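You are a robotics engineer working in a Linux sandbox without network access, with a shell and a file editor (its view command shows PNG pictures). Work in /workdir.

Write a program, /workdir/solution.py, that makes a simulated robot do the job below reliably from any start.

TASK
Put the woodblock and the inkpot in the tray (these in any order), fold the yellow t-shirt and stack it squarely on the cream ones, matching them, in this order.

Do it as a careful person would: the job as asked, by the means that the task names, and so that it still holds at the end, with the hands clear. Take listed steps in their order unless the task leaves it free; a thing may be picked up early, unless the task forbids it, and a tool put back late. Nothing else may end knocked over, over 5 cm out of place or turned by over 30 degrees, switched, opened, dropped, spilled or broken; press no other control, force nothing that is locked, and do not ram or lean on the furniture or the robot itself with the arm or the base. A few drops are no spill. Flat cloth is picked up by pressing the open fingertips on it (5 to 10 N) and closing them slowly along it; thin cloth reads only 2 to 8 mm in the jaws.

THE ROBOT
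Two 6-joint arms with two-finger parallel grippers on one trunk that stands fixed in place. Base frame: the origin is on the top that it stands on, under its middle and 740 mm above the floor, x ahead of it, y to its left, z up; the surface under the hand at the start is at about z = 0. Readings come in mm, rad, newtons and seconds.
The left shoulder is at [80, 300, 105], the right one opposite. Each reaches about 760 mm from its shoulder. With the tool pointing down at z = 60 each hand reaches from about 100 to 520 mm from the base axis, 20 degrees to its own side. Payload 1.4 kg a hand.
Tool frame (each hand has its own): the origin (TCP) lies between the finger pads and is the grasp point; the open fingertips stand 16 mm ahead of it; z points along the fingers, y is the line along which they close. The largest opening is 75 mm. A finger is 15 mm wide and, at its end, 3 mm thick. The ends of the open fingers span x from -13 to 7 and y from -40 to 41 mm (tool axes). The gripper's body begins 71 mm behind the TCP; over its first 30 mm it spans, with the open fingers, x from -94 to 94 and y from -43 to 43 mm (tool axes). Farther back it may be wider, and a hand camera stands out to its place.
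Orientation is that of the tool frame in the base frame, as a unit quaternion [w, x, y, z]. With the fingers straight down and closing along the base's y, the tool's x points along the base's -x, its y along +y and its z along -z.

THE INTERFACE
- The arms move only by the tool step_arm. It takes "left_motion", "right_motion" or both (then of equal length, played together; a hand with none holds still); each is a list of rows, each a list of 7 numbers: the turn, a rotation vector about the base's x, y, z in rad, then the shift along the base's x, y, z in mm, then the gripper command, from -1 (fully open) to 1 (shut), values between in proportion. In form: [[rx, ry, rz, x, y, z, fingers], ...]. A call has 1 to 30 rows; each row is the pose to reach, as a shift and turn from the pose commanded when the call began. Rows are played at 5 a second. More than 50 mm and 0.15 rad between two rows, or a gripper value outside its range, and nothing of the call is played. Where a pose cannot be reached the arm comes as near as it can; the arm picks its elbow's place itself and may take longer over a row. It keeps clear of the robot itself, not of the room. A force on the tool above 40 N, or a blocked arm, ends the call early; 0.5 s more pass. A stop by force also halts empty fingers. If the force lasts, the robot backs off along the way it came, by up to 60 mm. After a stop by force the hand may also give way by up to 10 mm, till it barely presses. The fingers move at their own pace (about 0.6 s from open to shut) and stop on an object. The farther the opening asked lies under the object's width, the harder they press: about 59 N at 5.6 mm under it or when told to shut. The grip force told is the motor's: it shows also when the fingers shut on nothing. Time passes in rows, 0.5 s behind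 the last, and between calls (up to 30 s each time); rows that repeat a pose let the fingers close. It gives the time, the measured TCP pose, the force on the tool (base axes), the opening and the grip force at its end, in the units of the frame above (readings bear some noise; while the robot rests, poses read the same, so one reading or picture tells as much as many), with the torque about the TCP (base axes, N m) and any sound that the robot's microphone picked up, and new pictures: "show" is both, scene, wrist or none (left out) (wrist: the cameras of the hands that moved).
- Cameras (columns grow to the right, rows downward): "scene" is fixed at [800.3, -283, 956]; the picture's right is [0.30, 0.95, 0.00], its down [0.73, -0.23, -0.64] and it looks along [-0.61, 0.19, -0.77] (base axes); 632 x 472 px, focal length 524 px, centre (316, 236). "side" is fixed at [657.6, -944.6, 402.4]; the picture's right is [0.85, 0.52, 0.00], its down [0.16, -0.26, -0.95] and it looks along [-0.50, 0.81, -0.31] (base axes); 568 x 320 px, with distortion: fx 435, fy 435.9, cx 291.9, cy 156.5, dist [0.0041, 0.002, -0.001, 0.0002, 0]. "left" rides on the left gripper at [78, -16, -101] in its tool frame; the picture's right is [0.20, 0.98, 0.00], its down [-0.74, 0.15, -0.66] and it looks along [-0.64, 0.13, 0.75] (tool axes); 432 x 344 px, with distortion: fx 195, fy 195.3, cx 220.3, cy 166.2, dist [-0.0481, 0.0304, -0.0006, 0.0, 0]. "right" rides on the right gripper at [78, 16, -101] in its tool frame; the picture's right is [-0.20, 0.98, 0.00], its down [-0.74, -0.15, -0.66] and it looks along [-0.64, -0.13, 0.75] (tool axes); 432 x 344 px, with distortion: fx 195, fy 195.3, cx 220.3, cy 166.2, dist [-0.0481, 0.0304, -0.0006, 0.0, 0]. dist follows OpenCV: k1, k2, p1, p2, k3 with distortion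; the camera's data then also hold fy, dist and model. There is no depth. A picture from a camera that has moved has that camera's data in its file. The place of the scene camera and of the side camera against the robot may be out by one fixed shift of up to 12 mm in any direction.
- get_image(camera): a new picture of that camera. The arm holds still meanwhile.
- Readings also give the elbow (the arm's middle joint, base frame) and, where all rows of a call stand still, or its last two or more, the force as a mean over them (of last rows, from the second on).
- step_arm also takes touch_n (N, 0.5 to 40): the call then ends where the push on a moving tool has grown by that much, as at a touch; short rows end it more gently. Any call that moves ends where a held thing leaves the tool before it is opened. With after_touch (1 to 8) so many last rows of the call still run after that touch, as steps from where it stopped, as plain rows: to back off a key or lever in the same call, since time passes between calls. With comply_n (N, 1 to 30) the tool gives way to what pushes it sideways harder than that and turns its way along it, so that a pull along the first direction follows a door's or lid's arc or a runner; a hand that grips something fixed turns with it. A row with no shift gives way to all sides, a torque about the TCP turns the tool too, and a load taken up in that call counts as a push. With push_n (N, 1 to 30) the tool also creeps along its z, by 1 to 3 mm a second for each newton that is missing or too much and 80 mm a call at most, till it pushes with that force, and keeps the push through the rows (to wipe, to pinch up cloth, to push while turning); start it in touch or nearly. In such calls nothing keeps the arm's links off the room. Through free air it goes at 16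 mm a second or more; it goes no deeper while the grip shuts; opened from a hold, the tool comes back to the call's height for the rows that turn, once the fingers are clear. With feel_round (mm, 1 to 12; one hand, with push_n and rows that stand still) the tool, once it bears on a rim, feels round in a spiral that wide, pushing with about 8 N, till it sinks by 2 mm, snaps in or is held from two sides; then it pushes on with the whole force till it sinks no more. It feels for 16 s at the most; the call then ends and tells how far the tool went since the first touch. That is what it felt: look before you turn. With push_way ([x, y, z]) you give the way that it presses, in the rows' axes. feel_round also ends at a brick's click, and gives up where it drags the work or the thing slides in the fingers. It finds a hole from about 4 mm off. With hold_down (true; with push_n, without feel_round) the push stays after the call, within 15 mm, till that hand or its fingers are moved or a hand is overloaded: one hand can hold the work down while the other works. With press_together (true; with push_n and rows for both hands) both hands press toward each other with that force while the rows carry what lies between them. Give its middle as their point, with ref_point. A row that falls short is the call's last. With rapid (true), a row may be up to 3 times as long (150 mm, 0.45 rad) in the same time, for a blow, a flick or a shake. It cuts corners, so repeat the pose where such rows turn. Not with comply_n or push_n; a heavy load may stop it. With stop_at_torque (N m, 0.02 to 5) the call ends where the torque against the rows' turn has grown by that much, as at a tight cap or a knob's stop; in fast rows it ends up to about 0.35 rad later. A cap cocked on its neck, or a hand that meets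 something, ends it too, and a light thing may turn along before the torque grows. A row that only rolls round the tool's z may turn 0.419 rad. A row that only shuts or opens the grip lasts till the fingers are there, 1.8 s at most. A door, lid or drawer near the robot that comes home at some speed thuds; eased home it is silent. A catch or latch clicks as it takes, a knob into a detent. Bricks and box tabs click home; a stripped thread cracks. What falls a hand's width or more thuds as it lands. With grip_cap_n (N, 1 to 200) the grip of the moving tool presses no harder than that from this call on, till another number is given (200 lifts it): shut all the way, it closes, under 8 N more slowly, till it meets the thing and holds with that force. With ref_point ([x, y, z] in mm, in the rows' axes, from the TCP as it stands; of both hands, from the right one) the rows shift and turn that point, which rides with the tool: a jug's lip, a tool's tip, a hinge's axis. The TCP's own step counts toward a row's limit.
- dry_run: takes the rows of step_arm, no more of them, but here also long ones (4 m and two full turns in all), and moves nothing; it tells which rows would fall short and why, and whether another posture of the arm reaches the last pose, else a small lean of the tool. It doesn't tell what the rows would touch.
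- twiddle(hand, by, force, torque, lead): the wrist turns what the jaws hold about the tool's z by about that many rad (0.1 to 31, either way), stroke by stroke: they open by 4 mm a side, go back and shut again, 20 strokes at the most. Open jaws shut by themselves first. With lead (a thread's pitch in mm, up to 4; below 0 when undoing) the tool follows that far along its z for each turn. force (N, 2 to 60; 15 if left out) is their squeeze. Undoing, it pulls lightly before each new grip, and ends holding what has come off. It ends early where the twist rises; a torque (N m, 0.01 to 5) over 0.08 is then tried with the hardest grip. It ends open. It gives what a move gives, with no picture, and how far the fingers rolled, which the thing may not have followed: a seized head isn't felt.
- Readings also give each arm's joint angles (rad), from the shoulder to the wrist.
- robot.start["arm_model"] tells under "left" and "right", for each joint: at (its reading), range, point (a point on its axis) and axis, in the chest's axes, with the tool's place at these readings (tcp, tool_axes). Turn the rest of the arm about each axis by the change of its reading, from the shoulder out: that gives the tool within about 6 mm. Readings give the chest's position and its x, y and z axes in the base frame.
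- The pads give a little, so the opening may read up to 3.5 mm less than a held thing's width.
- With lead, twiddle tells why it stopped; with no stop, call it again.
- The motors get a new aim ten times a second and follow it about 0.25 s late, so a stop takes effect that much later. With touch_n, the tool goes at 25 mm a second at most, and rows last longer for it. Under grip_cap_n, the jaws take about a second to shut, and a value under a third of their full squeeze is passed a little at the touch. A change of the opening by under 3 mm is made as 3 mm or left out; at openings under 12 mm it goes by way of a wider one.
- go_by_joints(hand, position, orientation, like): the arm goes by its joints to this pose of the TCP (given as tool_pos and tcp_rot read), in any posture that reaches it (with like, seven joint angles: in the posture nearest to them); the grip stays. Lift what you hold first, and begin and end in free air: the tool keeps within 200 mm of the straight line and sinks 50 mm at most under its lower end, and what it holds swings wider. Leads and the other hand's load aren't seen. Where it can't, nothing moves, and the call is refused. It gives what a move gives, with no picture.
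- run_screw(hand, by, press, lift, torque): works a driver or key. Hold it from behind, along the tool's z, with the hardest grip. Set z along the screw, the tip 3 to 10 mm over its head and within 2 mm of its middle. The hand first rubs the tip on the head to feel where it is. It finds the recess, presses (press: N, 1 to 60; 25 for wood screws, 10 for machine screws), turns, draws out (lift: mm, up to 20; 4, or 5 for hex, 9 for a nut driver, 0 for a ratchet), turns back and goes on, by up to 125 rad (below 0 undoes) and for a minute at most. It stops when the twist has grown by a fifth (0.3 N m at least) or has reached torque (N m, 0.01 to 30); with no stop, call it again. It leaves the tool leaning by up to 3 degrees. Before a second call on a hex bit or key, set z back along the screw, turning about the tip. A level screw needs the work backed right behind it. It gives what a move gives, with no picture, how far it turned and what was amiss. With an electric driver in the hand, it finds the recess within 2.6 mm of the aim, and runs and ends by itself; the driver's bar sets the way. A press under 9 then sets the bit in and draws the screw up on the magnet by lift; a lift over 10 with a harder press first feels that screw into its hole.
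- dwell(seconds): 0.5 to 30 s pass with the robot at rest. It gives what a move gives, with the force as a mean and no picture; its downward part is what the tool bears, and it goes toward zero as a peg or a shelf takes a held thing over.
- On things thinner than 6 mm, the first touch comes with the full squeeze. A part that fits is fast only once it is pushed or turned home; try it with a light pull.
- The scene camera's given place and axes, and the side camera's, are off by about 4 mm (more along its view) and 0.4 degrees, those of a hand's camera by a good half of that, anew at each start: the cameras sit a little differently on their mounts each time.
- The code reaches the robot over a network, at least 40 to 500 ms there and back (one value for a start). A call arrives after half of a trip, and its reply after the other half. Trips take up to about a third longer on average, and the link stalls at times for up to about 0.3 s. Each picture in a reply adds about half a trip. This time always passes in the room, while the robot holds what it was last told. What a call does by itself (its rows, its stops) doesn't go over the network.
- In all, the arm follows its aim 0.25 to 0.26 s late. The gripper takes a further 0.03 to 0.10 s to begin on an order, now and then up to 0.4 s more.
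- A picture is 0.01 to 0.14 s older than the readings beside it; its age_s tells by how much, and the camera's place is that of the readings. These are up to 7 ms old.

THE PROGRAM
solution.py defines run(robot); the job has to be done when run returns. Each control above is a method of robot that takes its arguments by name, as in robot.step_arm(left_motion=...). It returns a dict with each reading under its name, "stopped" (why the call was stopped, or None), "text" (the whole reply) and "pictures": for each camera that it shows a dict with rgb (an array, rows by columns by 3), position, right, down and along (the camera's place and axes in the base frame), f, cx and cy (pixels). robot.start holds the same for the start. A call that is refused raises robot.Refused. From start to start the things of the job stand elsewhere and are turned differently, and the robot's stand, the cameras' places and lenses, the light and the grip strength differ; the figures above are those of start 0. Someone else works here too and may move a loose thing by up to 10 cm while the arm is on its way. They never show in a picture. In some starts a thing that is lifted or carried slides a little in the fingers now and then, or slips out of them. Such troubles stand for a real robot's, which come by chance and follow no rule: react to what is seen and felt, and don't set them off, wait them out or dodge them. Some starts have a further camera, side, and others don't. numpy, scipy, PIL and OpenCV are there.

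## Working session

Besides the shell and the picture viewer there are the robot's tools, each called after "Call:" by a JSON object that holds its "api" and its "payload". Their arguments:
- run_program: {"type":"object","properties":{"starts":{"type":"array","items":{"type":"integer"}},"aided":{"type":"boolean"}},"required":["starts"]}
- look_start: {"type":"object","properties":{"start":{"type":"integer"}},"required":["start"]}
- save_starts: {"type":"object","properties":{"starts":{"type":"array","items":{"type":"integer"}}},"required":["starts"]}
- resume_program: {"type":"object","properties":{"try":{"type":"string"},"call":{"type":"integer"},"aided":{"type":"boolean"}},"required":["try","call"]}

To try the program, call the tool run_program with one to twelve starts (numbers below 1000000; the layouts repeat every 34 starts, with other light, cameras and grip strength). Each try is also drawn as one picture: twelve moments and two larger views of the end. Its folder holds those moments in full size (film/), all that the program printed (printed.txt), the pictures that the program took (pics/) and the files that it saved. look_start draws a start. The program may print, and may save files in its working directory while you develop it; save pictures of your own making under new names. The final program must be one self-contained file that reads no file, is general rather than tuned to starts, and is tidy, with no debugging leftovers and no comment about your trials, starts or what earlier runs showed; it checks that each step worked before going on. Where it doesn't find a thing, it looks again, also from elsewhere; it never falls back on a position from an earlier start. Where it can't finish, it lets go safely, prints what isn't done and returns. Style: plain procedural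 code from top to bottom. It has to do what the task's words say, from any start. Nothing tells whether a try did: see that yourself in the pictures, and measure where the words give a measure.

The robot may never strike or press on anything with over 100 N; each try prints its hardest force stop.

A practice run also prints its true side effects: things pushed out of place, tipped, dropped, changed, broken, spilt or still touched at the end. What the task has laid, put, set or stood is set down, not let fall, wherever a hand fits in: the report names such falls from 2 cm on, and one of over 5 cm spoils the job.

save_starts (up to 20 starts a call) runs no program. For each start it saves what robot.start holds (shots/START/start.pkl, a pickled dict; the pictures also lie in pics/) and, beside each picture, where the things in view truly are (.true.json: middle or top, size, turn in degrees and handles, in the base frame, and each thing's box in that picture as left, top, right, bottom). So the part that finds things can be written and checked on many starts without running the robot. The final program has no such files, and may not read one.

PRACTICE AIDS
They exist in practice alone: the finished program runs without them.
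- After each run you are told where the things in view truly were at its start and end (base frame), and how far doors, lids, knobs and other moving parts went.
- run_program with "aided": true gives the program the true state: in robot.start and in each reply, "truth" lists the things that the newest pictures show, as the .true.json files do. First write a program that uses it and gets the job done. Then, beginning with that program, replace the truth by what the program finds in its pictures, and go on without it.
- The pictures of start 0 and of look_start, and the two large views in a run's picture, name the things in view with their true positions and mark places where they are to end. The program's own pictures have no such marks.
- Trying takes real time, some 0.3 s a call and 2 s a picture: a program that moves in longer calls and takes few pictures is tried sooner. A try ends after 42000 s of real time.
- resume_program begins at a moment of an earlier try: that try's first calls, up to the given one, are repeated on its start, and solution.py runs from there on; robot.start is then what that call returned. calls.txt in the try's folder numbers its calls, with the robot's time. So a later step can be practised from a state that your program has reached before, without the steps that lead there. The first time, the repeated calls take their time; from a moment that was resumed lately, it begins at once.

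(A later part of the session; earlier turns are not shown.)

```bash
cd /workdir; cat src/a_arms.py src/c_hands.py
```

```text
from itertools import product

import cv2
import numpy as np
from scipy.spatial.transform import Rotation

# Lengths are in mm and angles in degrees, in the base frame.
HANDS = ("left", "right")
OTHER = {"left": "right", "right": "left"}
BASE = {"left": np.array([60.0, 300.0, 0.0]), "right": np.array([60.0, -300.0, 0.0])}
DOWN = np.diag([-1.0, 1.0, -1.0])
TIP = 16.0
UPPER_ARM, FOREARM, WRIST, KNEE = 264.0, 252.3, 74.1, 0.24
WRIST_TO_TIP = np.array([44.0, 0.0, 166.3 + TIP])
LIMITS = np.array([[-2.58, 2.58], [-1.536, 2.059], [0.035, 3.054],
                   [-1.536, 1.536], [-1.536, 1.536], [-2.059, 2.059]])
# Balls that cover a hand (tool axes, from the fingertips) and their radii; the arm's balls follow.
HAND_BALLS = np.array([[-3, 0, -18], [-24, 0, -56], [-20, -30, -98], [-20, 30, -98], [-68, -30, -98], [-68, 30, -98],
                       [-44, 0, -145], [-44, 0, -185], [80, 0, -120], [25, 0, -137]], float)
RADII = np.array([18, 34, 30, 30, 30, 30, 36, 42, 22, 16, 56, 44, 36, 36, 58, 66, 36, 36, 46], float)
LEANS, SWAYS = np.arange(-45.0, 106.0, 5.0), np.arange(-75.0, 76.0, 5.0)

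now = {}


class Trouble(Exception):
    """A step has failed in a way that trying again has not mended."""


# ---------------------------------------------------------------- geometry

def wrap(angle):
    return (angle + 180.0) % 360.0 - 180.0


def unit(heading):
    return np.array([np.cos(np.radians(heading)), np.sin(np.radians(heading))])


def heading_of(vector):
    return np.degrees(np.arctan2(vector[1], vector[0]))


def placed(frame, along, across):
    """The point so far along a frame's axis and so far to its left; a frame is (x, y, heading)."""
    return np.asarray(frame[:2]) + along * unit(frame[2]) + across * unit(frame[2] + 90)


def in_frame(frame, points):
    return (np.asarray(points)[..., :2] - frame[:2]) @ np.array([unit(frame[2]), unit(frame[2] + 90)]).T


def radial(hand, point):
    return heading_of(np.asarray(point[:2]) - BASE[hand][:2])


def attitude(yaw, lean, sway):
    """Tool axes. The fingers close along yaw + 90, lean toward yaw and sway toward yaw + 90."""
    lean, sway = np.broadcast_arrays(np.radians(lean), np.radians(sway))
    tilt = Rotation.from_rotvec(np.stack([sway, -lean, 0 * lean], -1).reshape(-1, 3)).as_matrix()
    turn = Rotation.from_rotvec([0, 0, np.radians(yaw)]).as_matrix()
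    return (turn @ tilt @ DOWN).reshape(lean.shape + (3, 3))


# ---------------------------------------------------------------- the arms

def tool_axes(hand):
    return Rotation.from_quat(np.roll(now[hand + "_tcp_rot"], -1)).as_matrix()


def tip_of(hand):
    return np.array(now[hand + "_tool_pos"]) + TIP * tool_axes(hand)[:, 2]


def attitude_of(hand):
    """Yaw, lean and sway of a hand as it stands."""
    axes = tool_axes(hand)
    pivot = np.cross([0, 0, -1], axes[:, 2])
    tilt = pivot * np.arccos(np.clip(-axes[2, 2], -1, 1)) / max(np.linalg.norm(pivot), 1e-9)
    yaw = heading_of(-Rotation.from_rotvec(-tilt).apply(axes[:, 0]))
    yaw = radial(hand, tip_of(hand)) + wrap(yaw - radial(hand, tip_of(hand)))
    return yaw, -np.degrees(tilt[:2] @ unit(yaw + 90)), np.degrees(tilt[:2] @ unit(yaw))


def arm_shape(hand, tip, axes):
    """For fingertips at tip with any number of attitudes: the strain of each, and the arm's balls."""
    wrist = tip - axes @ WRIST_TO_TIP - BASE[hand]
    swing = np.arctan2(wrist[..., 1], wrist[..., 0])
    c, s = np.cos(swing)[..., None], np.sin(swing)[..., None]
    ahead, aside = c * axes[..., 0, :] + s * axes[..., 1, :], c * axes[..., 1, :] - s * axes[..., 0, :]
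    pitch = np.arctan2(ahead[..., 2], axes[..., 2, 2])
    pitch = pitch + 2 * np.pi * (pitch < -1)
    r = np.hypot(wrist[..., 0], wrist[..., 1]) - 20 - WRIST * np.sin(pitch)
    z = wrist[..., 2] - 105 - WRIST * np.cos(pitch)
    span = np.hypot(r, z)
    bend = np.arccos(np.clip((span ** 2 - UPPER_ARM ** 2 - FOREARM ** 2) / (2 * UPPER_ARM * FOREARM), -1, 1))
    lift = np.arctan2(r, z) - np.arctan2(FOREARM * np.sin(bend), UPPER_ARM + FOREARM * np.cos(bend))
    joints = np.stack([swing, lift, bend + KNEE, pitch - lift - bend - KNEE, np.arcsin(np.clip(-aside[..., 2], -1, 1)),
                       np.arctan2(aside[..., 0], aside[..., 1])], -1)
    margin = np.minimum(joints - LIMITS[:, 0], LIMITS[:, 1] - joints).min(-1)
    elbow = UPPER_ARM * np.stack([np.sin(lift), np.cos(lift)], -1)
    knee = elbow - 55 * np.stack([np.cos(lift + bend + KNEE), -np.sin(lift + bend + KNEE)], -1)
    end = np.stack([r, z], -1)
    motor = end + np.stack([WRIST * np.sin(pitch) - 64 * np.cos(pitch), WRIST * np.cos(pitch) + 64 * np.sin(pitch)], -1)
    links = np.stack([motor, end, (2 * end + knee) / 3, (end + 2 * knee) / 3, knee, elbow, elbow * 0.68, elbow * 0.36,
                      elbow * 0], -2) + [20, 105]
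    links = np.stack([c * links[..., 0], s * links[..., 0], links[..., 1]], -1) + BASE[hand]
    balls = np.concatenate([tip + np.einsum("...ij,kj->...ki", axes, HAND_BALLS), links], -2)
    own = gap(balls[..., :10, :], RADII[:10], balls[..., -3:, :], RADII[-3:])
    pole = (np.hypot(balls[..., 0], balls[..., 1]) - RADII).min(-1) - 45
    floor = (balls[..., 2:, 2] - RADII[2:]).min(-1) - 45
    strain = (barrier(margin, 0.16, 0.03) + barrier(UPPER_ARM + FOREARM - span, 32, 6) + barrier(own, 45, 20)
              + barrier(pole, 20, 0) + barrier(floor, 15, -25) + barrier(np.hypot(wrist[..., 0], wrist[..., 1]), 100, 30))
    return strain, balls


def barrier(value, easy, hard):
    """A cost that is 0 from easy on, 1 at hard, and grows steeply beyond."""
    excess = np.maximum((easy - value) / (easy - hard), 0)
    return excess ** 2 + 10 * np.maximum(excess - 1, 0)


def gap(balls, radii, others, other_radii):
    square = ((balls ** 2).sum(-1)[..., None] + (others ** 2).sum(-1)[..., None, :]
              - 2 * balls @ np.swapaxes(others, -1, -2))
    return (np.sqrt(np.maximum(square, 0)) - radii[:, None] - other_radii).min((-1, -2))


def crowding(balls, others, room=0):
    return barrier(gap(balls, RADII, others, RADII) - room, 45, 12)


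def balls_of(hand):
    return arm_shape(hand, tip_of(hand), tool_axes(hand))[1]


def grip_options(hand, point, yaws, wish=0):
    """Level attitudes at a point for these (yaw, cost), the easiest first: (cost, yaw, lean, balls)."""
    leans = np.arange(-30.0, 46.0, 5.0)
    options = []
    for yaw, cost in yaws:
        costs = cost + ((leans - wish) / 50) ** 2 + ((yaw - radial(hand, point)) / 150) ** 2
        for rise in (35, 0):
            strain, balls = arm_shape(hand, np.add(point, [0, 0, rise]), attitude(yaw, leans, 0))
            costs = costs + strain
        options += zip(costs, [yaw] * len(leans), leans, balls)
    return sorted(options, key=lambda option: option[0])[:80]


def yaws_for(hand, point, closing, slack):
    """The yaws that close the fingers along this heading, or within slack of it, each with its cost."""
    return [(radial(hand, point) + wrap(closing - 90 + half_turn + off - radial(hand, point)), (off / 25) ** 2)
            for half_turn in (0, 180) for off in np.arange(-slack, slack + 1, 5)]


def best_grips(options):
    """Of each hand's options, those that are easiest together: their cost, the yaws and the leans."""
    lists = list(options.values())
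    total = np.array([option[0] for option in lists[0]])
    if len(lists) == 2:
        first, second = (np.array([option[3] for option in each]) for each in lists)
        total = total[:, None] + [option[0] for option in lists[1]] + crowding(first[:, None], second)
    picks = {hand: options[hand][k] for hand, k in zip(options, np.unravel_index(total.argmin(), total.shape))}
    return total.min(), {hand: picks[hand][1] for hand in picks}, {hand: picks[hand][2] for hand in picks}


def easiest_leans(costs, first):
    """The smooth sequence of (lean, sway) from first on that has the least sum of the rows' costs."""
    total = costs[0] + ((LEANS[:, None] - first[0]) ** 2 + (SWAYS - first[1]) ** 2) / 150
    total[(abs(LEANS[:, None] - first[0]) > 18) | (abs(SWAYS - first[1]) > 18)] += 1e4
    steps = np.arange(-3, 4)
    effort = (steps[:, None] ** 2 + steps ** 2).ravel() / 12
    choices = []
    for cost in costs[1:]:
        near = np.lib.stride_tricks.sliding_window_view(np.pad(total, 3, constant_values=1e9), (7, 7))
        near = near.reshape(total.shape + (49,)) + effort
        choices.append(near.argmin(-1))
        total = near.min(-1) + cost
    cells = [np.unravel_index(total.argmin(), total.shape)]
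    for choice in reversed(choices):
        i, j = cells[-1]
        cells.append((i + choice[i, j] // 7 - 3, j + choice[i, j] % 7 - 3))
    return cells[::-1]


def sample_ways(ways, speed):
    """Rows (x, y, z, yaw, opening) through the waypoints, equally many for each hand."""
    rows = {hand: [np.array([*tip_of(hand), attitude_of(hand)[0], now["opening"][hand]])] for hand in ways}
    for k in range(max(len(way) for way in ways.values())):
        goals = {}
        for hand, way in ways.items():
            goals[hand] = rows[hand][-1].copy()
            given = way[min(k, len(way) - 1)]
            goals[hand][:len(given)] = given
        count = max(max(np.linalg.norm(goals[hand][:3] - rows[hand][-1][:3]) / (speed / 5),
                        abs(goals[hand][3] - rows[hand][-1][3]) / 15, 1) for hand in ways)
        for hand in ways:
            rows[hand] += list(np.linspace(rows[hand][-1], goals[hand], int(np.ceil(count - 0.2)) + 1)[1:])
    return {hand: np.array(rows[hand][1:]) for hand in ways}


def plan(ways, speed, leans, room):
    """Rows (tip, axes, opening) for each hand, leant so as to reach and to keep clear of the other arm."""
    rows = sample_ways(ways, speed)
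    spare = max([np.ceil(max(abs(attitude_of(hand)[1] - lean), abs(attitude_of(hand)[2])) / 15) - len(rows[hand])
                 for hand, lean in leans.items()] + [0])
    axes, costs, balls, chosen = {}, {}, {}, {}
    for hand in ways:
        rows[hand] = np.vstack([rows[hand][:1]] * int(spare) + [rows[hand]])
        wish = ((LEANS[:, None] - leans.get(hand, 0)) ** 2 + SWAYS ** 2) / 90 ** 2
        axes[hand] = np.array([attitude(row[3], LEANS[:, None], SWAYS) for row in rows[hand]])
        strains, balls[hand] = zip(*[arm_shape(hand, row[:3], each) for row, each in zip(rows[hand], axes[hand])])
        costs[hand] = np.array(strains) + wish
        if len(ways) == 2 and not any(now["opening"].values()):
            # Fingers that tilt along the line between the hands twist the cloth that they carry.
            line = unit(heading_of(rows["left"][-1] - rows["right"][-1]))
            costs[hand] += (axes[hand][..., :2, 2] @ line / 0.7) ** 2
        if hand in leans:
            costs[hand][-1] += 1e3 * (wish > 1e-6)
    count = len(rows[hand])
    taken = {hand: [balls_of(hand)] * count for hand in HANDS if hand not in ways}
    for hand in list(ways) * len(ways):
        crowd = [crowding(mine, others, room) for mine, others in zip(balls[hand], taken.get(OTHER[hand], []))]
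        total = costs[hand] + (np.array(crowd) if crowd else 0)
        chosen[hand] = easiest_leans(total, attitude_of(hand)[1:])
        taken[hand] = [each[cell] for each, cell in zip(balls[hand], chosen[hand])]
        now.setdefault("strain", {})[hand] = [round(float(each[cell]), 1) for each, cell in zip(total, chosen[hand])]
    return {hand: [(row[:3], each[cell], row[4]) for row, each, cell in zip(rows[hand], axes[hand], chosen[hand])]
            for hand in ways}


def play(rows, **options):
    """Runs rows (tip, axes, opening) as shifts from where the hands stand."""
    count = len(next(iter(rows.values())))
    for first in range(0, count, 30):
        call = dict(options)
        if first + 30 < count:
            call.pop("show", None)
        for hand in rows:
            here, facing = np.array(now[hand + "_tool_pos"]), tool_axes(hand)
            motion = [[*Rotation.from_matrix(axes @ facing.T).as_rotvec(), *(tip - TIP * axes[:, 2] - here),
                       np.clip(1 - opening / 37.5, -1, 1)] for tip, axes, opening in rows[hand][first:first + 30]]
            call[hand + "_motion"] = np.array(motion).tolist()
            now["opening"][hand] = rows[hand][first:first + 30][-1][2]
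        if "push_n" not in call and "touch_n" not in call:
            call["rapid"] = True
        now.update({"pictures": {}} | now["robot"].step_arm(**call))
        if now["stopped"] or "out of reach" in now["text"]:
            return


def soften(rows):
    """The rows, with more put in wherever a turn between two of them would be too long for the arm."""
    last = {hand: (tip_of(hand), tool_axes(hand)) for hand in rows}
    result = {hand: [] for hand in rows}
    for step in zip(*rows.values()):
        turns = {hand: Rotation.from_matrix(row[1] @ last[hand][1].T).as_rotvec() for hand, row in zip(rows, step)}
        parts = 1 + int(max(np.linalg.norm(turn) for turn in turns.values()) / 0.44)
        for hand, (tip, axes, opening) in zip(rows, step):
            for share in np.arange(1, parts + 1) / parts:
                result[hand].append((last[hand][0] + share * (tip - last[hand][0]),
                                     Rotation.from_rotvec(share * turns[hand]).as_matrix() @ last[hand][1], opening))
            last[hand] = (tip, axes)
    return result


def move(ways, speed=350, leans=None, wait=0, **options):
    """Takes the fingertips through waypoints (x, y, z[, yaw[, opening]]); a hand in leans ends level with that lean."""
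    for room in (0, 20, 40):
        rows = soften(plan(ways, speed, leans or {}, room))
        play({hand: rows[hand] + rows[hand][-1:] * wait for hand in rows}, **options)
        if "meet the other arm" not in now["text"]:
            return
        # Empty hands part and begin again; with something held, the arms first tilt apart and then finish the move.
        if all(now["opening"].values()):
            play({hand: [(tip_of(hand) + [0, 60 * outward, 25], tool_axes(hand), now["opening"][hand])]
                  for hand, outward in zip(HANDS, (1, -1))})
        else:
            ways = {hand: [tip_of(hand)] * 2 + way[-1:] for hand, way in ways.items()}


# ---------------------------------------------------------------- moves of the hands

TRAVEL, HOVER = 140.0, 36.0


def here(hand):
    return np.array([*tip_of(hand), attitude_of(hand)[0]])


def holds(hand):
    return now["opening"][hand] == 0 and now[hand + "_grip_width"] > 0.5


def swing(hand, goal, yaw, opening):
    """Waypoints up to the height of travel and round the arm's base to goal."""
    start = here(hand)
    start[2] = max(start[2], TRAVEL)
    polar = [(np.linalg.norm(point[:2] - BASE[hand][:2]), radial(hand, point), point[2], roll - radial(hand, point))
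             for point, roll in ((start, start[3]), (np.asarray(goal), yaw))]
    return [start] + [(*(BASE[hand][:2] + r * unit(heading)), z, heading + roll, opening)
                      for r, heading, z, roll in np.linspace(*polar, 4)[1:]]


def hidden(balls, points):
    """Which of the points an arm hides from the scene camera."""
    rays = points - now["scene"]["position"]
    rays /= np.linalg.norm(rays, axis=1, keepdims=True)
    centres = balls - now["scene"]["position"]
    return ((centres ** 2).sum(1) - (rays @ centres.T) ** 2 < (RADII + 15) ** 2).any(1)


def parking(hand, points):
    """Waypoints to the nearest place where an arm hides least of these points."""
    options = []
    for heading in range(-105, 61, 15) if hand == "right" else range(-30, 61, 15):
        for reach in (220, 380) if heading <= 30 else (220,):
            tip = np.array([*(BASE[hand][:2] + reach * unit(heading)), 170])
            strain, balls = arm_shape(hand, tip, attitude(heading, 10, 0))
            cost = hidden(balls, points).mean() + np.linalg.norm(tip - tip_of(hand)) / 8000
            options.append((cost + strain / 10 + (abs(tip[1]) < 140), heading, *tip))
    _, heading, *tip = min(options)
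    return swing(hand, tip, heading, now["opening"][hand])


def clear_view(frame, length, width, z):
    """The scene camera's picture of a rectangle, taken with the arms out of the way; of two if one will not do."""
    points = at_height([placed(frame, a * length, b * width) for a in np.linspace(-0.5, 0.5, 9)
                        for b in np.linspace(-0.5, 0.5, 9)], z)
    views = []
    while len(views) < 2 and len(points) > 4:
        move({hand: parking(hand, points) for hand in HANDS}, 600, show="scene")
        views.append(look("scene"))
        points = points[hidden(balls_of("left"), points) | hidden(balls_of("right"), points)]
    first, last = views[0], views[-1]
    return first | {key: np.where(first["free"], first[key], last[key]) for key in ("warm", "golden", "bright", "free")}


def let_go(hands, opening=30):
    """Opens the fingers and draws them back and up; a tilted hand rises so that its lower finger does not dig in."""
    rows = {}
    for hand in hands:
        tip, axes, width = tip_of(hand), tool_axes(hand), now[hand + "_grip_width"]
        lift = (opening - width) / 2 * abs(axes[2, 1])
        rows[hand] = [(tip - back * axes[:, 2] + [0, 0, rise + lift], axes, width + share * (opening - width))
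                      for back, rise, share in ((0, 0, 0.6), (0, 0, 1), (12, 3, 1), (25, 20, 1))]
    play(rows, show="wrist")


def giving_way(ways):
    """The ways, and one for the other hand: if it holds cloth, it stays and may tilt; else it steps aside if near."""
    for hand, outward in zip(HANDS, (1, -1)):
        if hand not in ways and holds(hand):
            return ways | {hand: [tip_of(hand)]}
        if hand not in ways:
            edge = max(outward * point[1] for point in ways[OTHER[hand]]) + 260
            if outward * tip_of(hand)[1] < edge:
                return ways | {hand: swing(hand, (290, outward * max(edge + 30, 300), 170), 0, now["opening"][hand])}
    return ways


def hover(points, yaws, z, opening, **wishes):
    """Brings open hands just over their points, each with the easiest of its yaws; returns their leans."""
    _, yaws, leans = best_grips({hand: grip_options(hand, (*points[hand], z), yaws[hand], wishes.get(hand, 0))
                                 for hand in points})
    ways = {hand: swing(hand, (*point, 110 + z / 2), yaws[hand], opening) + [(*point, z + HOVER, yaws[hand], opening)]
            for hand, point in points.items()}
    move(giving_way(ways), 500, leans, wait=1, show="wrist")
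    return leans


def pinch(points, z, leans, opening, widths, force, nudges):
    """Presses the open fingertips on the cloth and shuts them.

    A hand that holds less or more than widths tries again, shifted by the first or the second of its nudges.
    """
    for tries_left in (2, 1, 0):
        aims = {}
        for hand, point in points.items():
            # A leaning hand slides forward as it presses.
            aim = point - leans[hand] / 4 * unit(here(hand)[3])
            aims[hand] = [(*aim, max(tip_of(hand)[2], z + 25), here(hand)[3], opening), (*aim, z + 7)]
        move(giving_way(aims), 100, {hand: leans[hand] for hand in points}, show="wrist")
        play({hand: [(tip_of(hand), tool_axes(hand), share * opening) for share in (1, 1, 1, 0.6, 0.25, 0)]
              for hand in points}, push_n=force, push_way=[0, 0, -1], show="wrist")
        if now["stopped"]:
            play({hand: [(tip_of(hand), tool_axes(hand), 0)] for hand in points})
        held = {hand: now[hand + "_grip_width"] for hand in points}
        now.setdefault("notes", []).append(("held", held))
        points = {hand: point + nudges[hand][int(held[hand] > widths[1])] for hand, point in points.items()
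                  if held[hand] < 1.1 or tries_left and not widths[0] <= held[hand] <= widths[1]}
        if not points:
            return
        let_go(points, opening)
        force = 10
    raise Trouble("the fingers do not get hold of the shirt")


def carry(ways, speed, **options):
    """Moves hands that hold the shirt, and makes sure that they still do."""
    move(ways, speed, **options)
    if not all(holds(hand) or now["opening"][hand] > 0 for hand in ways):
        raise Trouble("the shirt has slipped out of the fingers")


def upright(hand, waypoint):
    """The lean with which a hand can end level at a waypoint; none where that would strain the arm."""
    cost, _, leans = best_grips({hand: grip_options(hand, waypoint[:3], [(waypoint[3], 0)])})
    return leans if cost < 1.5 else {}


def together(frame, places, yaws, path):
    """Waypoints for hands at their places in a frame, as that is taken through (along, across, height)."""
    return {hand: [(*placed(frame, along + a, across + b), z, yaws[hand]) for a, b, z in path]
            for hand, (along, across) in places.items()}
```

```bash
cd /workdir; cat src/b_eyes.py src/d_things.py
```

```text
# ---------------------------------------------------------------- seeing

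CELL = 2.0
CORNER = np.array([0.0, -840.0])
GRID = np.stack(np.meshgrid(np.arange(0, 680, CELL), np.arange(-840, 760, CELL), indexing="ij"), -1)
SQUARE = np.array([[-0.5, -0.5], [0.5, -0.5], [0.5, 0.5], [-0.5, 0.5]])
PILE_TOP, PILE_LENGTH, PILE_WIDTH, BOARD_WIDTH, TRAY_FLOOR = 48.0, 229.0, 189.0, 220.0, 10.0
PILE_OUTLINE = np.array([[-98, -55], [-86, -89], [103, -80], [108, 0], [103, 80], [-86, 89], [-98, 55]], float)
# Each rigid thing's outline in its own frame, and the heights of its foot and its top.
SHAPES = {"tray": (SQUARE * [85, 180], 6.0, 28.0),
          "pile": (PILE_OUTLINE, PILE_TOP, PILE_TOP),
          "pile's corner": (PILE_OUTLINE, 10.0, PILE_TOP),
          "inkpot": (21 * unit(np.arange(0, 360, 20)).T, 0.0, 40.0),
          "woodblock": (SQUARE * [48, 36], 0.0, 20.0)}
# The shirt's upper edge: how far it lies below the neck's points, at these distances from its middle.
EDGE_ACROSS, EDGE_BELOW = [0, 25, 40, 54, 67, 100, 140], [13, 12, 8, 0, 10, 29, 45]


def project(camera, points):
    """Pixels of points, and their depths."""
    rays = np.asarray(points, float) - camera["position"]
    depth = rays @ camera["along"]
    x, y = (rays @ camera[axis] / np.maximum(depth, 1.0) for axis in ("right", "down"))
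    x, y = np.clip(x, -3, 3), np.clip(y, -3, 3)
    if camera.get("dist") is not None:
        k1, k2, p1, p2, k3 = camera["dist"]
        r = np.minimum(x * x + y * y, 3.0)
        scale = 1 + r * (k1 + r * (k2 + r * k3))
        x, y = (x * scale + 2 * p1 * x * y + p2 * (r + 2 * x * x), y * scale + p1 * (r + 2 * y * y) + 2 * p2 * x * y)
    pixels = np.stack([camera["f"] * x + camera["cx"], camera.get("fy", camera["f"]) * y + camera["cy"]], -1)
    return pixels, depth


def at_height(points, z):
    points = np.asarray(points, float)
    return np.concatenate([points, np.broadcast_to(z, points.shape[:-1])[..., None]], -1)


def from_above(camera, image, z, grid=GRID):
    """An image of the camera's, drawn onto a level grid at height z; 0 where the camera does not look."""
    pixels, depth = project(camera, at_height(grid, z))
    pixels = np.where(depth[..., None] > 1, pixels, -9).astype(np.float32)
    return cv2.remap(image.astype(np.float32), pixels[..., 0], pixels[..., 1], cv2.INTER_LINEAR)


def read_map(image, points):
    """The values of a map at points on the table."""
    cells = ((np.asarray(points) - CORNER) / CELL).astype(np.float32)
    flat = cells.reshape(-1, 2)
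    flat = np.pad(flat, ((0, -len(flat) % 256), (0, 0))).reshape(-1, 256, 2)
    values = cv2.remap(image.astype(np.float32), flat[..., 1], flat[..., 0], cv2.INTER_LINEAR)
    return values.ravel()[:cells.size // 2].reshape(cells.shape[:-1])


def shadow_of(camera, balls, margin):
    """The pixels that these balls of an arm cover."""
    mask = np.zeros(camera["rgb"].shape[:2], np.uint8)
    pixels, depths = project(camera, balls)
    for pixel, depth, radius in zip(pixels, depths, RADII):
        if depth > radius:
            cv2.circle(mask, tuple(pixel.astype(int)), int(camera["f"] * (radius + margin) / depth), 1, -1)
    return mask > 0


def own_fingers(camera, hand):
    """The pixels of a hand's camera that show the hand itself."""
    mask = np.zeros(camera["rgb"].shape[:2], np.uint8)
    half = now[hand + "_grip_width"] / 2
    parts = [[(x, side * (half + y), z) for x, y, z in
              ((6, -1, 1), (6, 5, 1), (-13, -1, 1), (-13, 5, 1), (-80, -1, -80), (-80, 27, -80),
               (-2, -1, -80), (-2, 27, -75), (-2, 25, -62))] for side in (-1, 1)]
    parts.append([(x, y, z) for x in (-4, -90) for y in (-58, 58) for z in (-84, -150)])
    for part in parts:
        pixels = project(camera, tip_of(hand) + np.array(part) @ tool_axes(hand).T)[0]
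        cv2.fillConvexPoly(mask, cv2.convexHull(pixels.astype(np.int32)), 1)
    return cv2.dilate(mask, np.ones((7, 7), np.uint8)) > 0


def hues(camera):
    """A picture's colours as logarithms: red over green, green over blue, and green."""
    red, green, blue = np.moveaxis(np.log(cv2.GaussianBlur(camera["rgb"].astype(np.float32), (0, 0), 0.7) + 4), 2, 0)
    return np.stack([red - green, green - blue, green], -1)


def table_hues(camera):
    """The colour of the bare table in this camera, against which all other colours are judged."""
    samples = from_above(camera, hues(camera), 0.0, GRID[50:235:3, 210:720:3]).reshape(-1, 3)
    return np.median(samples[(abs(samples[:, :2] - [-0.03, 0.12]).max(1) < 0.2) & (samples[:, 2] > 4.3)], 0)


def look(name):
    """The newest picture of a camera, with its colours and the pixels that the arms leave free."""
    pictures = now.get("pictures") or {}
    camera = dict(pictures[name] if name in pictures else now["robot"].get_image(camera=name)["pictures"][name])
    camera["position"] = camera["position"] + now["scene shift"] * (name == "scene")
    camera["warm"], camera["golden"], camera["bright"] = np.moveaxis(hues(camera) - now["table"][name], 2, 0)
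    covered = [own_fingers(camera, hand) if hand == name else shadow_of(camera, balls_of(hand), 12) for hand in HANDS]
    camera["free"] = ~(covered[0] | covered[1])
    return camera


def likeness(camera, name):
    """+1 where a picture has this thing's colour, -1 where it has another, 0 where something is in the way."""
    warm, golden, bright = camera["warm"], camera["golden"], camera["bright"]
    margins = {"tray": (-golden - 0.24, -warm - 0.05),
               "pile": ((bright - 0.25) / 2, 0.11 - golden),
               "pile's corner": (2 * (warm - 0.02), 0.16 - golden, golden + 0.16),
               "inkpot": (golden / 2 - warm - 0.12, golden + 0.06, -warm - 0.06),
               "woodblock": ((warm + golden - 0.18) / 2, warm + 0.08, golden - warm + 0.09),
               "shirt": (golden - 0.37, golden - 1.3 * warm - 0.14)}[name]
    score = np.clip(np.min(margins, 0) / 0.06, -1, 1)
    cover = {"tray": "inkpot", "pile": "shirt"}.get(name)
    clear = camera["free"] & (likeness(camera, cover) <= 0) if cover else camera["free"]
    return np.where(clear, score, np.maximum(score, 0) * (name != "pile"))


def fit_shape(camera, score, name, guess, lift):
    """The frame near guess in which a thing's silhouette best covers its colour, and the goodness of that fit."""
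    outline, foot, top = SHAPES[name]
    size = np.linalg.norm(outline, axis=1).max()
    cell = size / 70
    steps = np.arange(-130, 131) * cell
    seen = from_above(camera, score, top + lift, guess[:2] + np.stack(np.meshgrid(steps, steps, indexing="ij"), -1))
    eye = np.asarray(camera["position"])
    shrink = (eye[2] - top - lift) / (eye[2] - foot - lift)

    def masks(frame):
        corners = np.array([placed(frame, *corner) for corner in outline])
        for points in (corners, np.vstack([corners, eye[:2] + shrink * (corners - eye[:2])])):
            cells = np.round(16 * ((points - guess[:2])[:, ::-1] / cell + 130)).astype(np.int32)
            yield cv2.fillConvexPoly(np.zeros(seen.shape, np.uint8), cv2.convexHull(cells), 1, shift=4)

    on_top, on_sides = np.minimum(seen, 0) * 0.7, np.maximum(seen, 0.3 * seen)

    def cover(frame):
        return sum(cv2.mean(values, mask)[0] * cv2.countNonZero(mask)
                   for values, mask in zip((on_top, on_sides), masks(frame)))

    turns = {"woodblock": range(0, 180, 30), "tray": (-20, 0, 20), "pile": (-20, 0, 20)}.get(name, [0])
    frames = [np.add(guess, [0, 0, turn]) for turn in turns]
    moves = np.vstack([np.zeros(3), np.eye(3), -np.eye(3)]) * [1, 1, 70 / size * (name not in ("inkpot", "pile's corner"))]
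    for step in np.repeat([8, 4, 2, 1], 5) * cell:
        frames = [max(frame + step * moves, key=cover) for frame in frames]
        frames = sorted(frames, key=cover)[-1 if step < 5 * cell else 0:]
    face, whole = masks(frames[-1])
    ring = cv2.dilate(whole, np.ones((41, 41))) - cv2.dilate(whole, np.ones((11, 11)))
    return frames[-1], cv2.mean(np.maximum(seen, 0), face)[0] - 2 * cv2.mean(np.maximum(seen, 0), ring)[0]


def find(name, camera, near=(330, 200), within=560, lift=0.0, misses=()):
    """The frame of a rigid thing that this picture shows near a place, or None; misses were tried in vain."""
    outline, _, top = SHAPES[name]
    score = likeness(camera, name)
    seen = np.maximum(from_above(camera, score, top + lift), 0)
    width = np.ptp(outline, axis=0).mean() / CELL
    response = cv2.blur(seen, (int(width),) * 2) - cv2.blur(seen, (int(2.5 * width),) * 2)
    response[np.linalg.norm(GRID - near[:2], axis=-1) > within] = 0
    fits = [(None, 0.35 if name == "tray" else 0.55)]
    for _ in range(3):
        peak = np.unravel_index(response.argmax(), response.shape)
        if response[peak] > 0.2:
            frame, goodness = fit_shape(camera, score, name, np.append(GRID[peak], 0), lift)
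            fits.append((frame, goodness - 0.2 * sum(np.linalg.norm(frame[:2] - miss[:2]) < 40 for miss in misses)))
        response[np.linalg.norm(GRID - GRID[peak], axis=-1) < 1.2 * width * CELL] = 0
    now.setdefault("fits", []).append((name, [round(fit[1], 2) for fit in fits[1:]]))
    return max(fits, key=lambda fit: fit[1])[0]


def pile_beside(hand, pile):
    """The pile's frame as told by its corner next to a hand's fingertips, where the hand's tilt matters least."""
    camera = look(hand)
    circle = project(camera, at_height(tip_of(hand)[:2] + 70 * unit(np.arange(0, 360, 10)).T, PILE_TOP))[0]
    near = cv2.fillConvexPoly(np.zeros(camera["free"].shape, np.uint8), circle.astype(np.int32), 1) * camera["free"]
    return fit_shape(camera, likeness(camera, "pile's corner") * near, "pile's corner", pile, 0)[0]


def shirt_map(camera, z):
    """The yellow shirt from above: +1 on it (its print too), -1 beside it, 0 where that is not seen."""
    steep = np.linalg.norm(GRID - camera["position"][:2], axis=-1) < 2.2 * (camera["position"][2] - z)
    seen = from_above(camera, likeness(camera, "shirt"), z) * steep
    yellow = cv2.morphologyEx((seen > 0.1).astype(np.uint8), cv2.MORPH_OPEN, np.ones((3, 3)))
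    # The shirt is the largest yellow patch, with those that only a finger or an arm parts from it.
    covered = from_above(camera, ~camera["free"], z) * cv2.dilate(yellow, np.ones((31, 31))) > 0
    labels = cv2.connectedComponents(cv2.dilate(yellow | covered, np.ones((3, 3))))[1] * yellow
    patch = yellow * (labels == np.bincount(labels.ravel(), yellow.ravel()).argmax()) * (yellow.sum() > 150)
    cv2.drawContours(patch, cv2.findContours(patch, cv2.RETR_EXTERNAL, cv2.CHAIN_APPROX_NONE)[0], -1, 1, -1)
    core, near = cv2.erode(patch, np.ones((3, 3))) > 0, cv2.dilate(patch, np.ones((5, 5))) > 0
    return np.where(core, 1, np.where(near, seen, -abs(seen))).astype(np.float32)


def distance_to_edge(shirt):
    """Signed distance to the shirt's edge, positive outside."""
    inside = (shirt > 0).astype(np.uint8)
    outward, inward = (np.minimum(cv2.distanceTransform(mask, cv2.DIST_L2, 5), 99) for mask in (1 - inside, inside))
    return CELL * (outward - inward + inside - 0.5)


def find_collar(shirt, guess, doubt, span, buried):
    """The misfit and the frame of the shirt's upper edge (between the neck's points, down the body) near a guess.

    span is the stretch of that edge to look at; buried is the misfit of a piece that has more cloth beyond it.
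    """
    across = np.linspace(*span, 45)
    line = np.stack([np.interp(abs(across), EDGE_ACROSS, EDGE_BELOW), across], -1)
    weights = np.interp(abs(across), [70, 132], [1, 0.5])
    # The back of the neck may lie lower than it does on a flat shirt.
    leeway = np.interp(abs(across), [20, 50], [0.3, 1])
    distance = distance_to_edge(shirt)

    def misfit(frames):
        along = unit(frames[:, 2]).T[:, None]
        points = frames[:, None, :2] + line[:, :1] * along + line[:, 1:] * along[..., ::-1] * [-1, 1]
        beyond, outside = read_map(shirt, points - 9 * along), read_map(distance, points)
        errors = np.where(abs(beyond) < 0.05, 3, np.minimum(np.maximum(-outside, outside * leeway), 9))
        return np.where(beyond > 0.5, buried, errors) @ weights / weights.sum()

    steps = np.stack(np.meshgrid(*[np.linspace(-1, 1, 25)] * 3), -1).reshape(-1, 3)
    frames = guess + steps * doubt
    for spread in (0.12, 0.02):
        costs = misfit(frames) + 0.6 * (((frames - guess) / doubt) ** 2).sum(1)
        frames = frames[costs.argmin()] + steps[::7] * spread * doubt
    return misfit(frames).min(), frames[misfit(frames).argmin()]


def edge_along(shirt, start, heading, length):
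    """How far from start, going along heading, the shirt is first seen; nan where its edge is hidden."""
    steps = np.arange(0.0, length)
    values = read_map(shirt, start + steps[:, None] * unit(heading))
    first = np.argmax(values > 0.1)
    return steps[first] - 0.5 if first > 4 and values[first - 4] < -0.3 else np.nan


def end_of(shirt, heading, radius, near=None):
    """The middle of the cloth within radius of the shirt's farthest point along heading, or None."""
    points = GRID[shirt > 0]
    if near is not None:
        points = points[np.linalg.norm(points - near[:2], axis=1) < 70]
    if len(points) < 100:
        return None
    tip = points[np.argsort(points @ unit(heading))[-6:]].mean(0)
    return points[np.linalg.norm(points - tip, axis=1) < radius].mean(0)


def inside_edge(shirt, point, inward, inset, doubt):
    """The point so far inside the shirt's edge, on the line through a point near it; that point if no edge is seen."""
    depth = edge_along(shirt, point - (inset + doubt + 5) * unit(inward), inward, 2 * doubt + 5)
    return point if np.isnan(depth) else point + (depth - doubt - 5) * unit(inward)


# ---------------------------------------------------------------- the things that go in the tray

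GRIP_HEIGHT = {"inkpot": 15.0, "woodblock": 5.0}
LIFT = {"inkpot": 54.0, "woodblock": 49.0}
SLOT = {"inkpot": -40.0, "woodblock": 40.0}


def locate(name, frame, length, width, misses=()):
    """Finds a thing in or near a rectangle: with the scene camera, else with the left hand's from several places."""
    found = find(name, clear_view(frame, length, width, 20), misses=misses)
    for y in frame[1] + np.array([0, -150, 150]):
        if found is None:
            spot = (330, np.clip(y, -50, 600), 230)
            move({"left": swing("left", spot, radial("left", spot), 75)}, 500, wait=1, show="wrist")
            found = find(name, look("left"), tip_of("left"), 330, misses=misses)
    if found is None:
        raise Trouble(f"the {name} is nowhere to be seen")
    return found


def grip_for(name, frame):
    """The easiest yaw and lean for the left hand to take a thing with; a block rather by its narrow way."""
    if name == "inkpot":
        yaws = yaws_for("left", frame, radial("left", frame) + 90, 40)
    else:
        yaws = yaws_for("left", frame, frame[2] + 90, 0) + [(yaw, 0.6) for yaw, _ in yaws_for("left", frame, frame[2], 0)]
    return grip_options("left", (*frame[:2], GRIP_HEIGHT[name]), yaws)[0][1:3]


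def pick_up(name, frame):
    """Closes in on a thing under the left hand's camera and grips it. Tells whether it holds it."""
    yaw, lean = grip_for(name, frame)
    way, height = swing("left", (*frame[:2], TRAVEL), yaw, 75), 62.0
    aside = {"right": swing("right", (280, -330, 170), 0, 75)} if tip_of("right")[1] > -280 else {}
    for _ in range(6):
        move(aside | {"left": way + [(*frame[:2], height, yaw)]}, 500, {"left": lean}, wait=1, show="wrist")
        aside = {}
        seen = find(name, look("left"), tip_of("left"), 130)
        if seen is None:
            return False
        askew = 0 if name == "inkpot" else wrap(2 * (seen[2] - frame[2])) / 2
        steady = np.linalg.norm(seen[:2] - frame[:2]) < (35 if height > 30 else 10) and abs(askew) < 12
        if steady and height < 30:
            play({"left": [(tip_of("left"), tool_axes("left"), 0)] * 2}, grip_cap_n=40)
            return 28 < now["left_grip_width"] < 54
        frame = seen
        if steady:
            yaw += askew
            way, height = [(*frame[:2], 55, yaw)], GRIP_HEIGHT[name]
        else:
            yaw, lean = grip_for(name, frame)
            way, height = [(*tip_of("left")[:2], 75), (*frame[:2], 75, yaw)], 62.0
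    return False


def set_down(name, tray, pile):
    """Carries what the left hand holds low over the table into the tray. Returns the tray as that hand sees it."""
    start, held_lean = tip_of("left"), attitude_of("left")[1]
    corner = placed(tray, 15, max(140, in_frame(tray, placed(pile, -PILE_LENGTH / 2, PILE_WIDTH / 2))[1] + 56))
    low = start[2] + 25
    way = [(*start[:2], low - 12), (*start[:2], low), (*(corner + 0.25 * (start[:2] - corner)), low)]
    for _ in range(3):
        slot = placed(tray, 0, SLOT[name])
        options = grip_options("left", (*slot, start[2] + 30), yaws_for("left", slot, tray[2] + 90, 10))
        _, yaw, lean, _ = min(options, key=lambda option: option[0] + ((option[2] - held_lean) / 25) ** 2)
        high = start[2] + LIFT[name] + 24 * abs(np.sin(np.radians(lean - held_lean)))
        way += [(*corner, high, yaw)] if way else []
        move({"left": way + [(*slot, high, yaw)]}, 160, {"left": lean}, wait=1, show="wrist")
        if now["left_grip_width"] < 20:
            return None
        seen = find("tray", look("left"), tip_of("left"), 160)
        if seen is None:
            break
        steady, tray, way = np.linalg.norm(seen[:2] - tray[:2]) < 35, seen, []
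        if steady:
            slot = placed(tray, 0, SLOT[name])
            move({"left": [(*slot, high), (*slot, high - LIFT[name] + TRAY_FLOOR)]}, 80, {"left": lean}, wait=1, show="wrist")
            let_go(["left"], now["left_grip_width"] + 13)
            return tray
    move({"left": [(*corner, high), (*start[:2], low), start]}, 160, {"left": held_lean}, wait=1)
    return None


def stow(name, tray, pile):
    """Puts a thing in the tray. Returns the tray's frame as the left hand sees it."""
    misses = []
    beside = np.array([*placed(pile, 0, 230), pile[2]])
    frame = find(name, now["overview"])
    for _ in range(6):
        if frame is None:
            frame = locate(name, beside, 340, 260, misses)
        seen = set_down(name, tray, pile) if pick_up(name, frame) else None
        if seen is None and now["opening"]["left"] > 0:
            misses.append(frame)
        if seen is None:
            let_go(["left"], 75)
            tray = locate("tray", tray, 140, 240)
        elif find(name, look("left"), placed(seen, 0, SLOT[name]), 35, TRAY_FLOOR) is not None:
            return seen
        frame = None
    raise Trouble(f"the {name} could not be put in the tray")
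```

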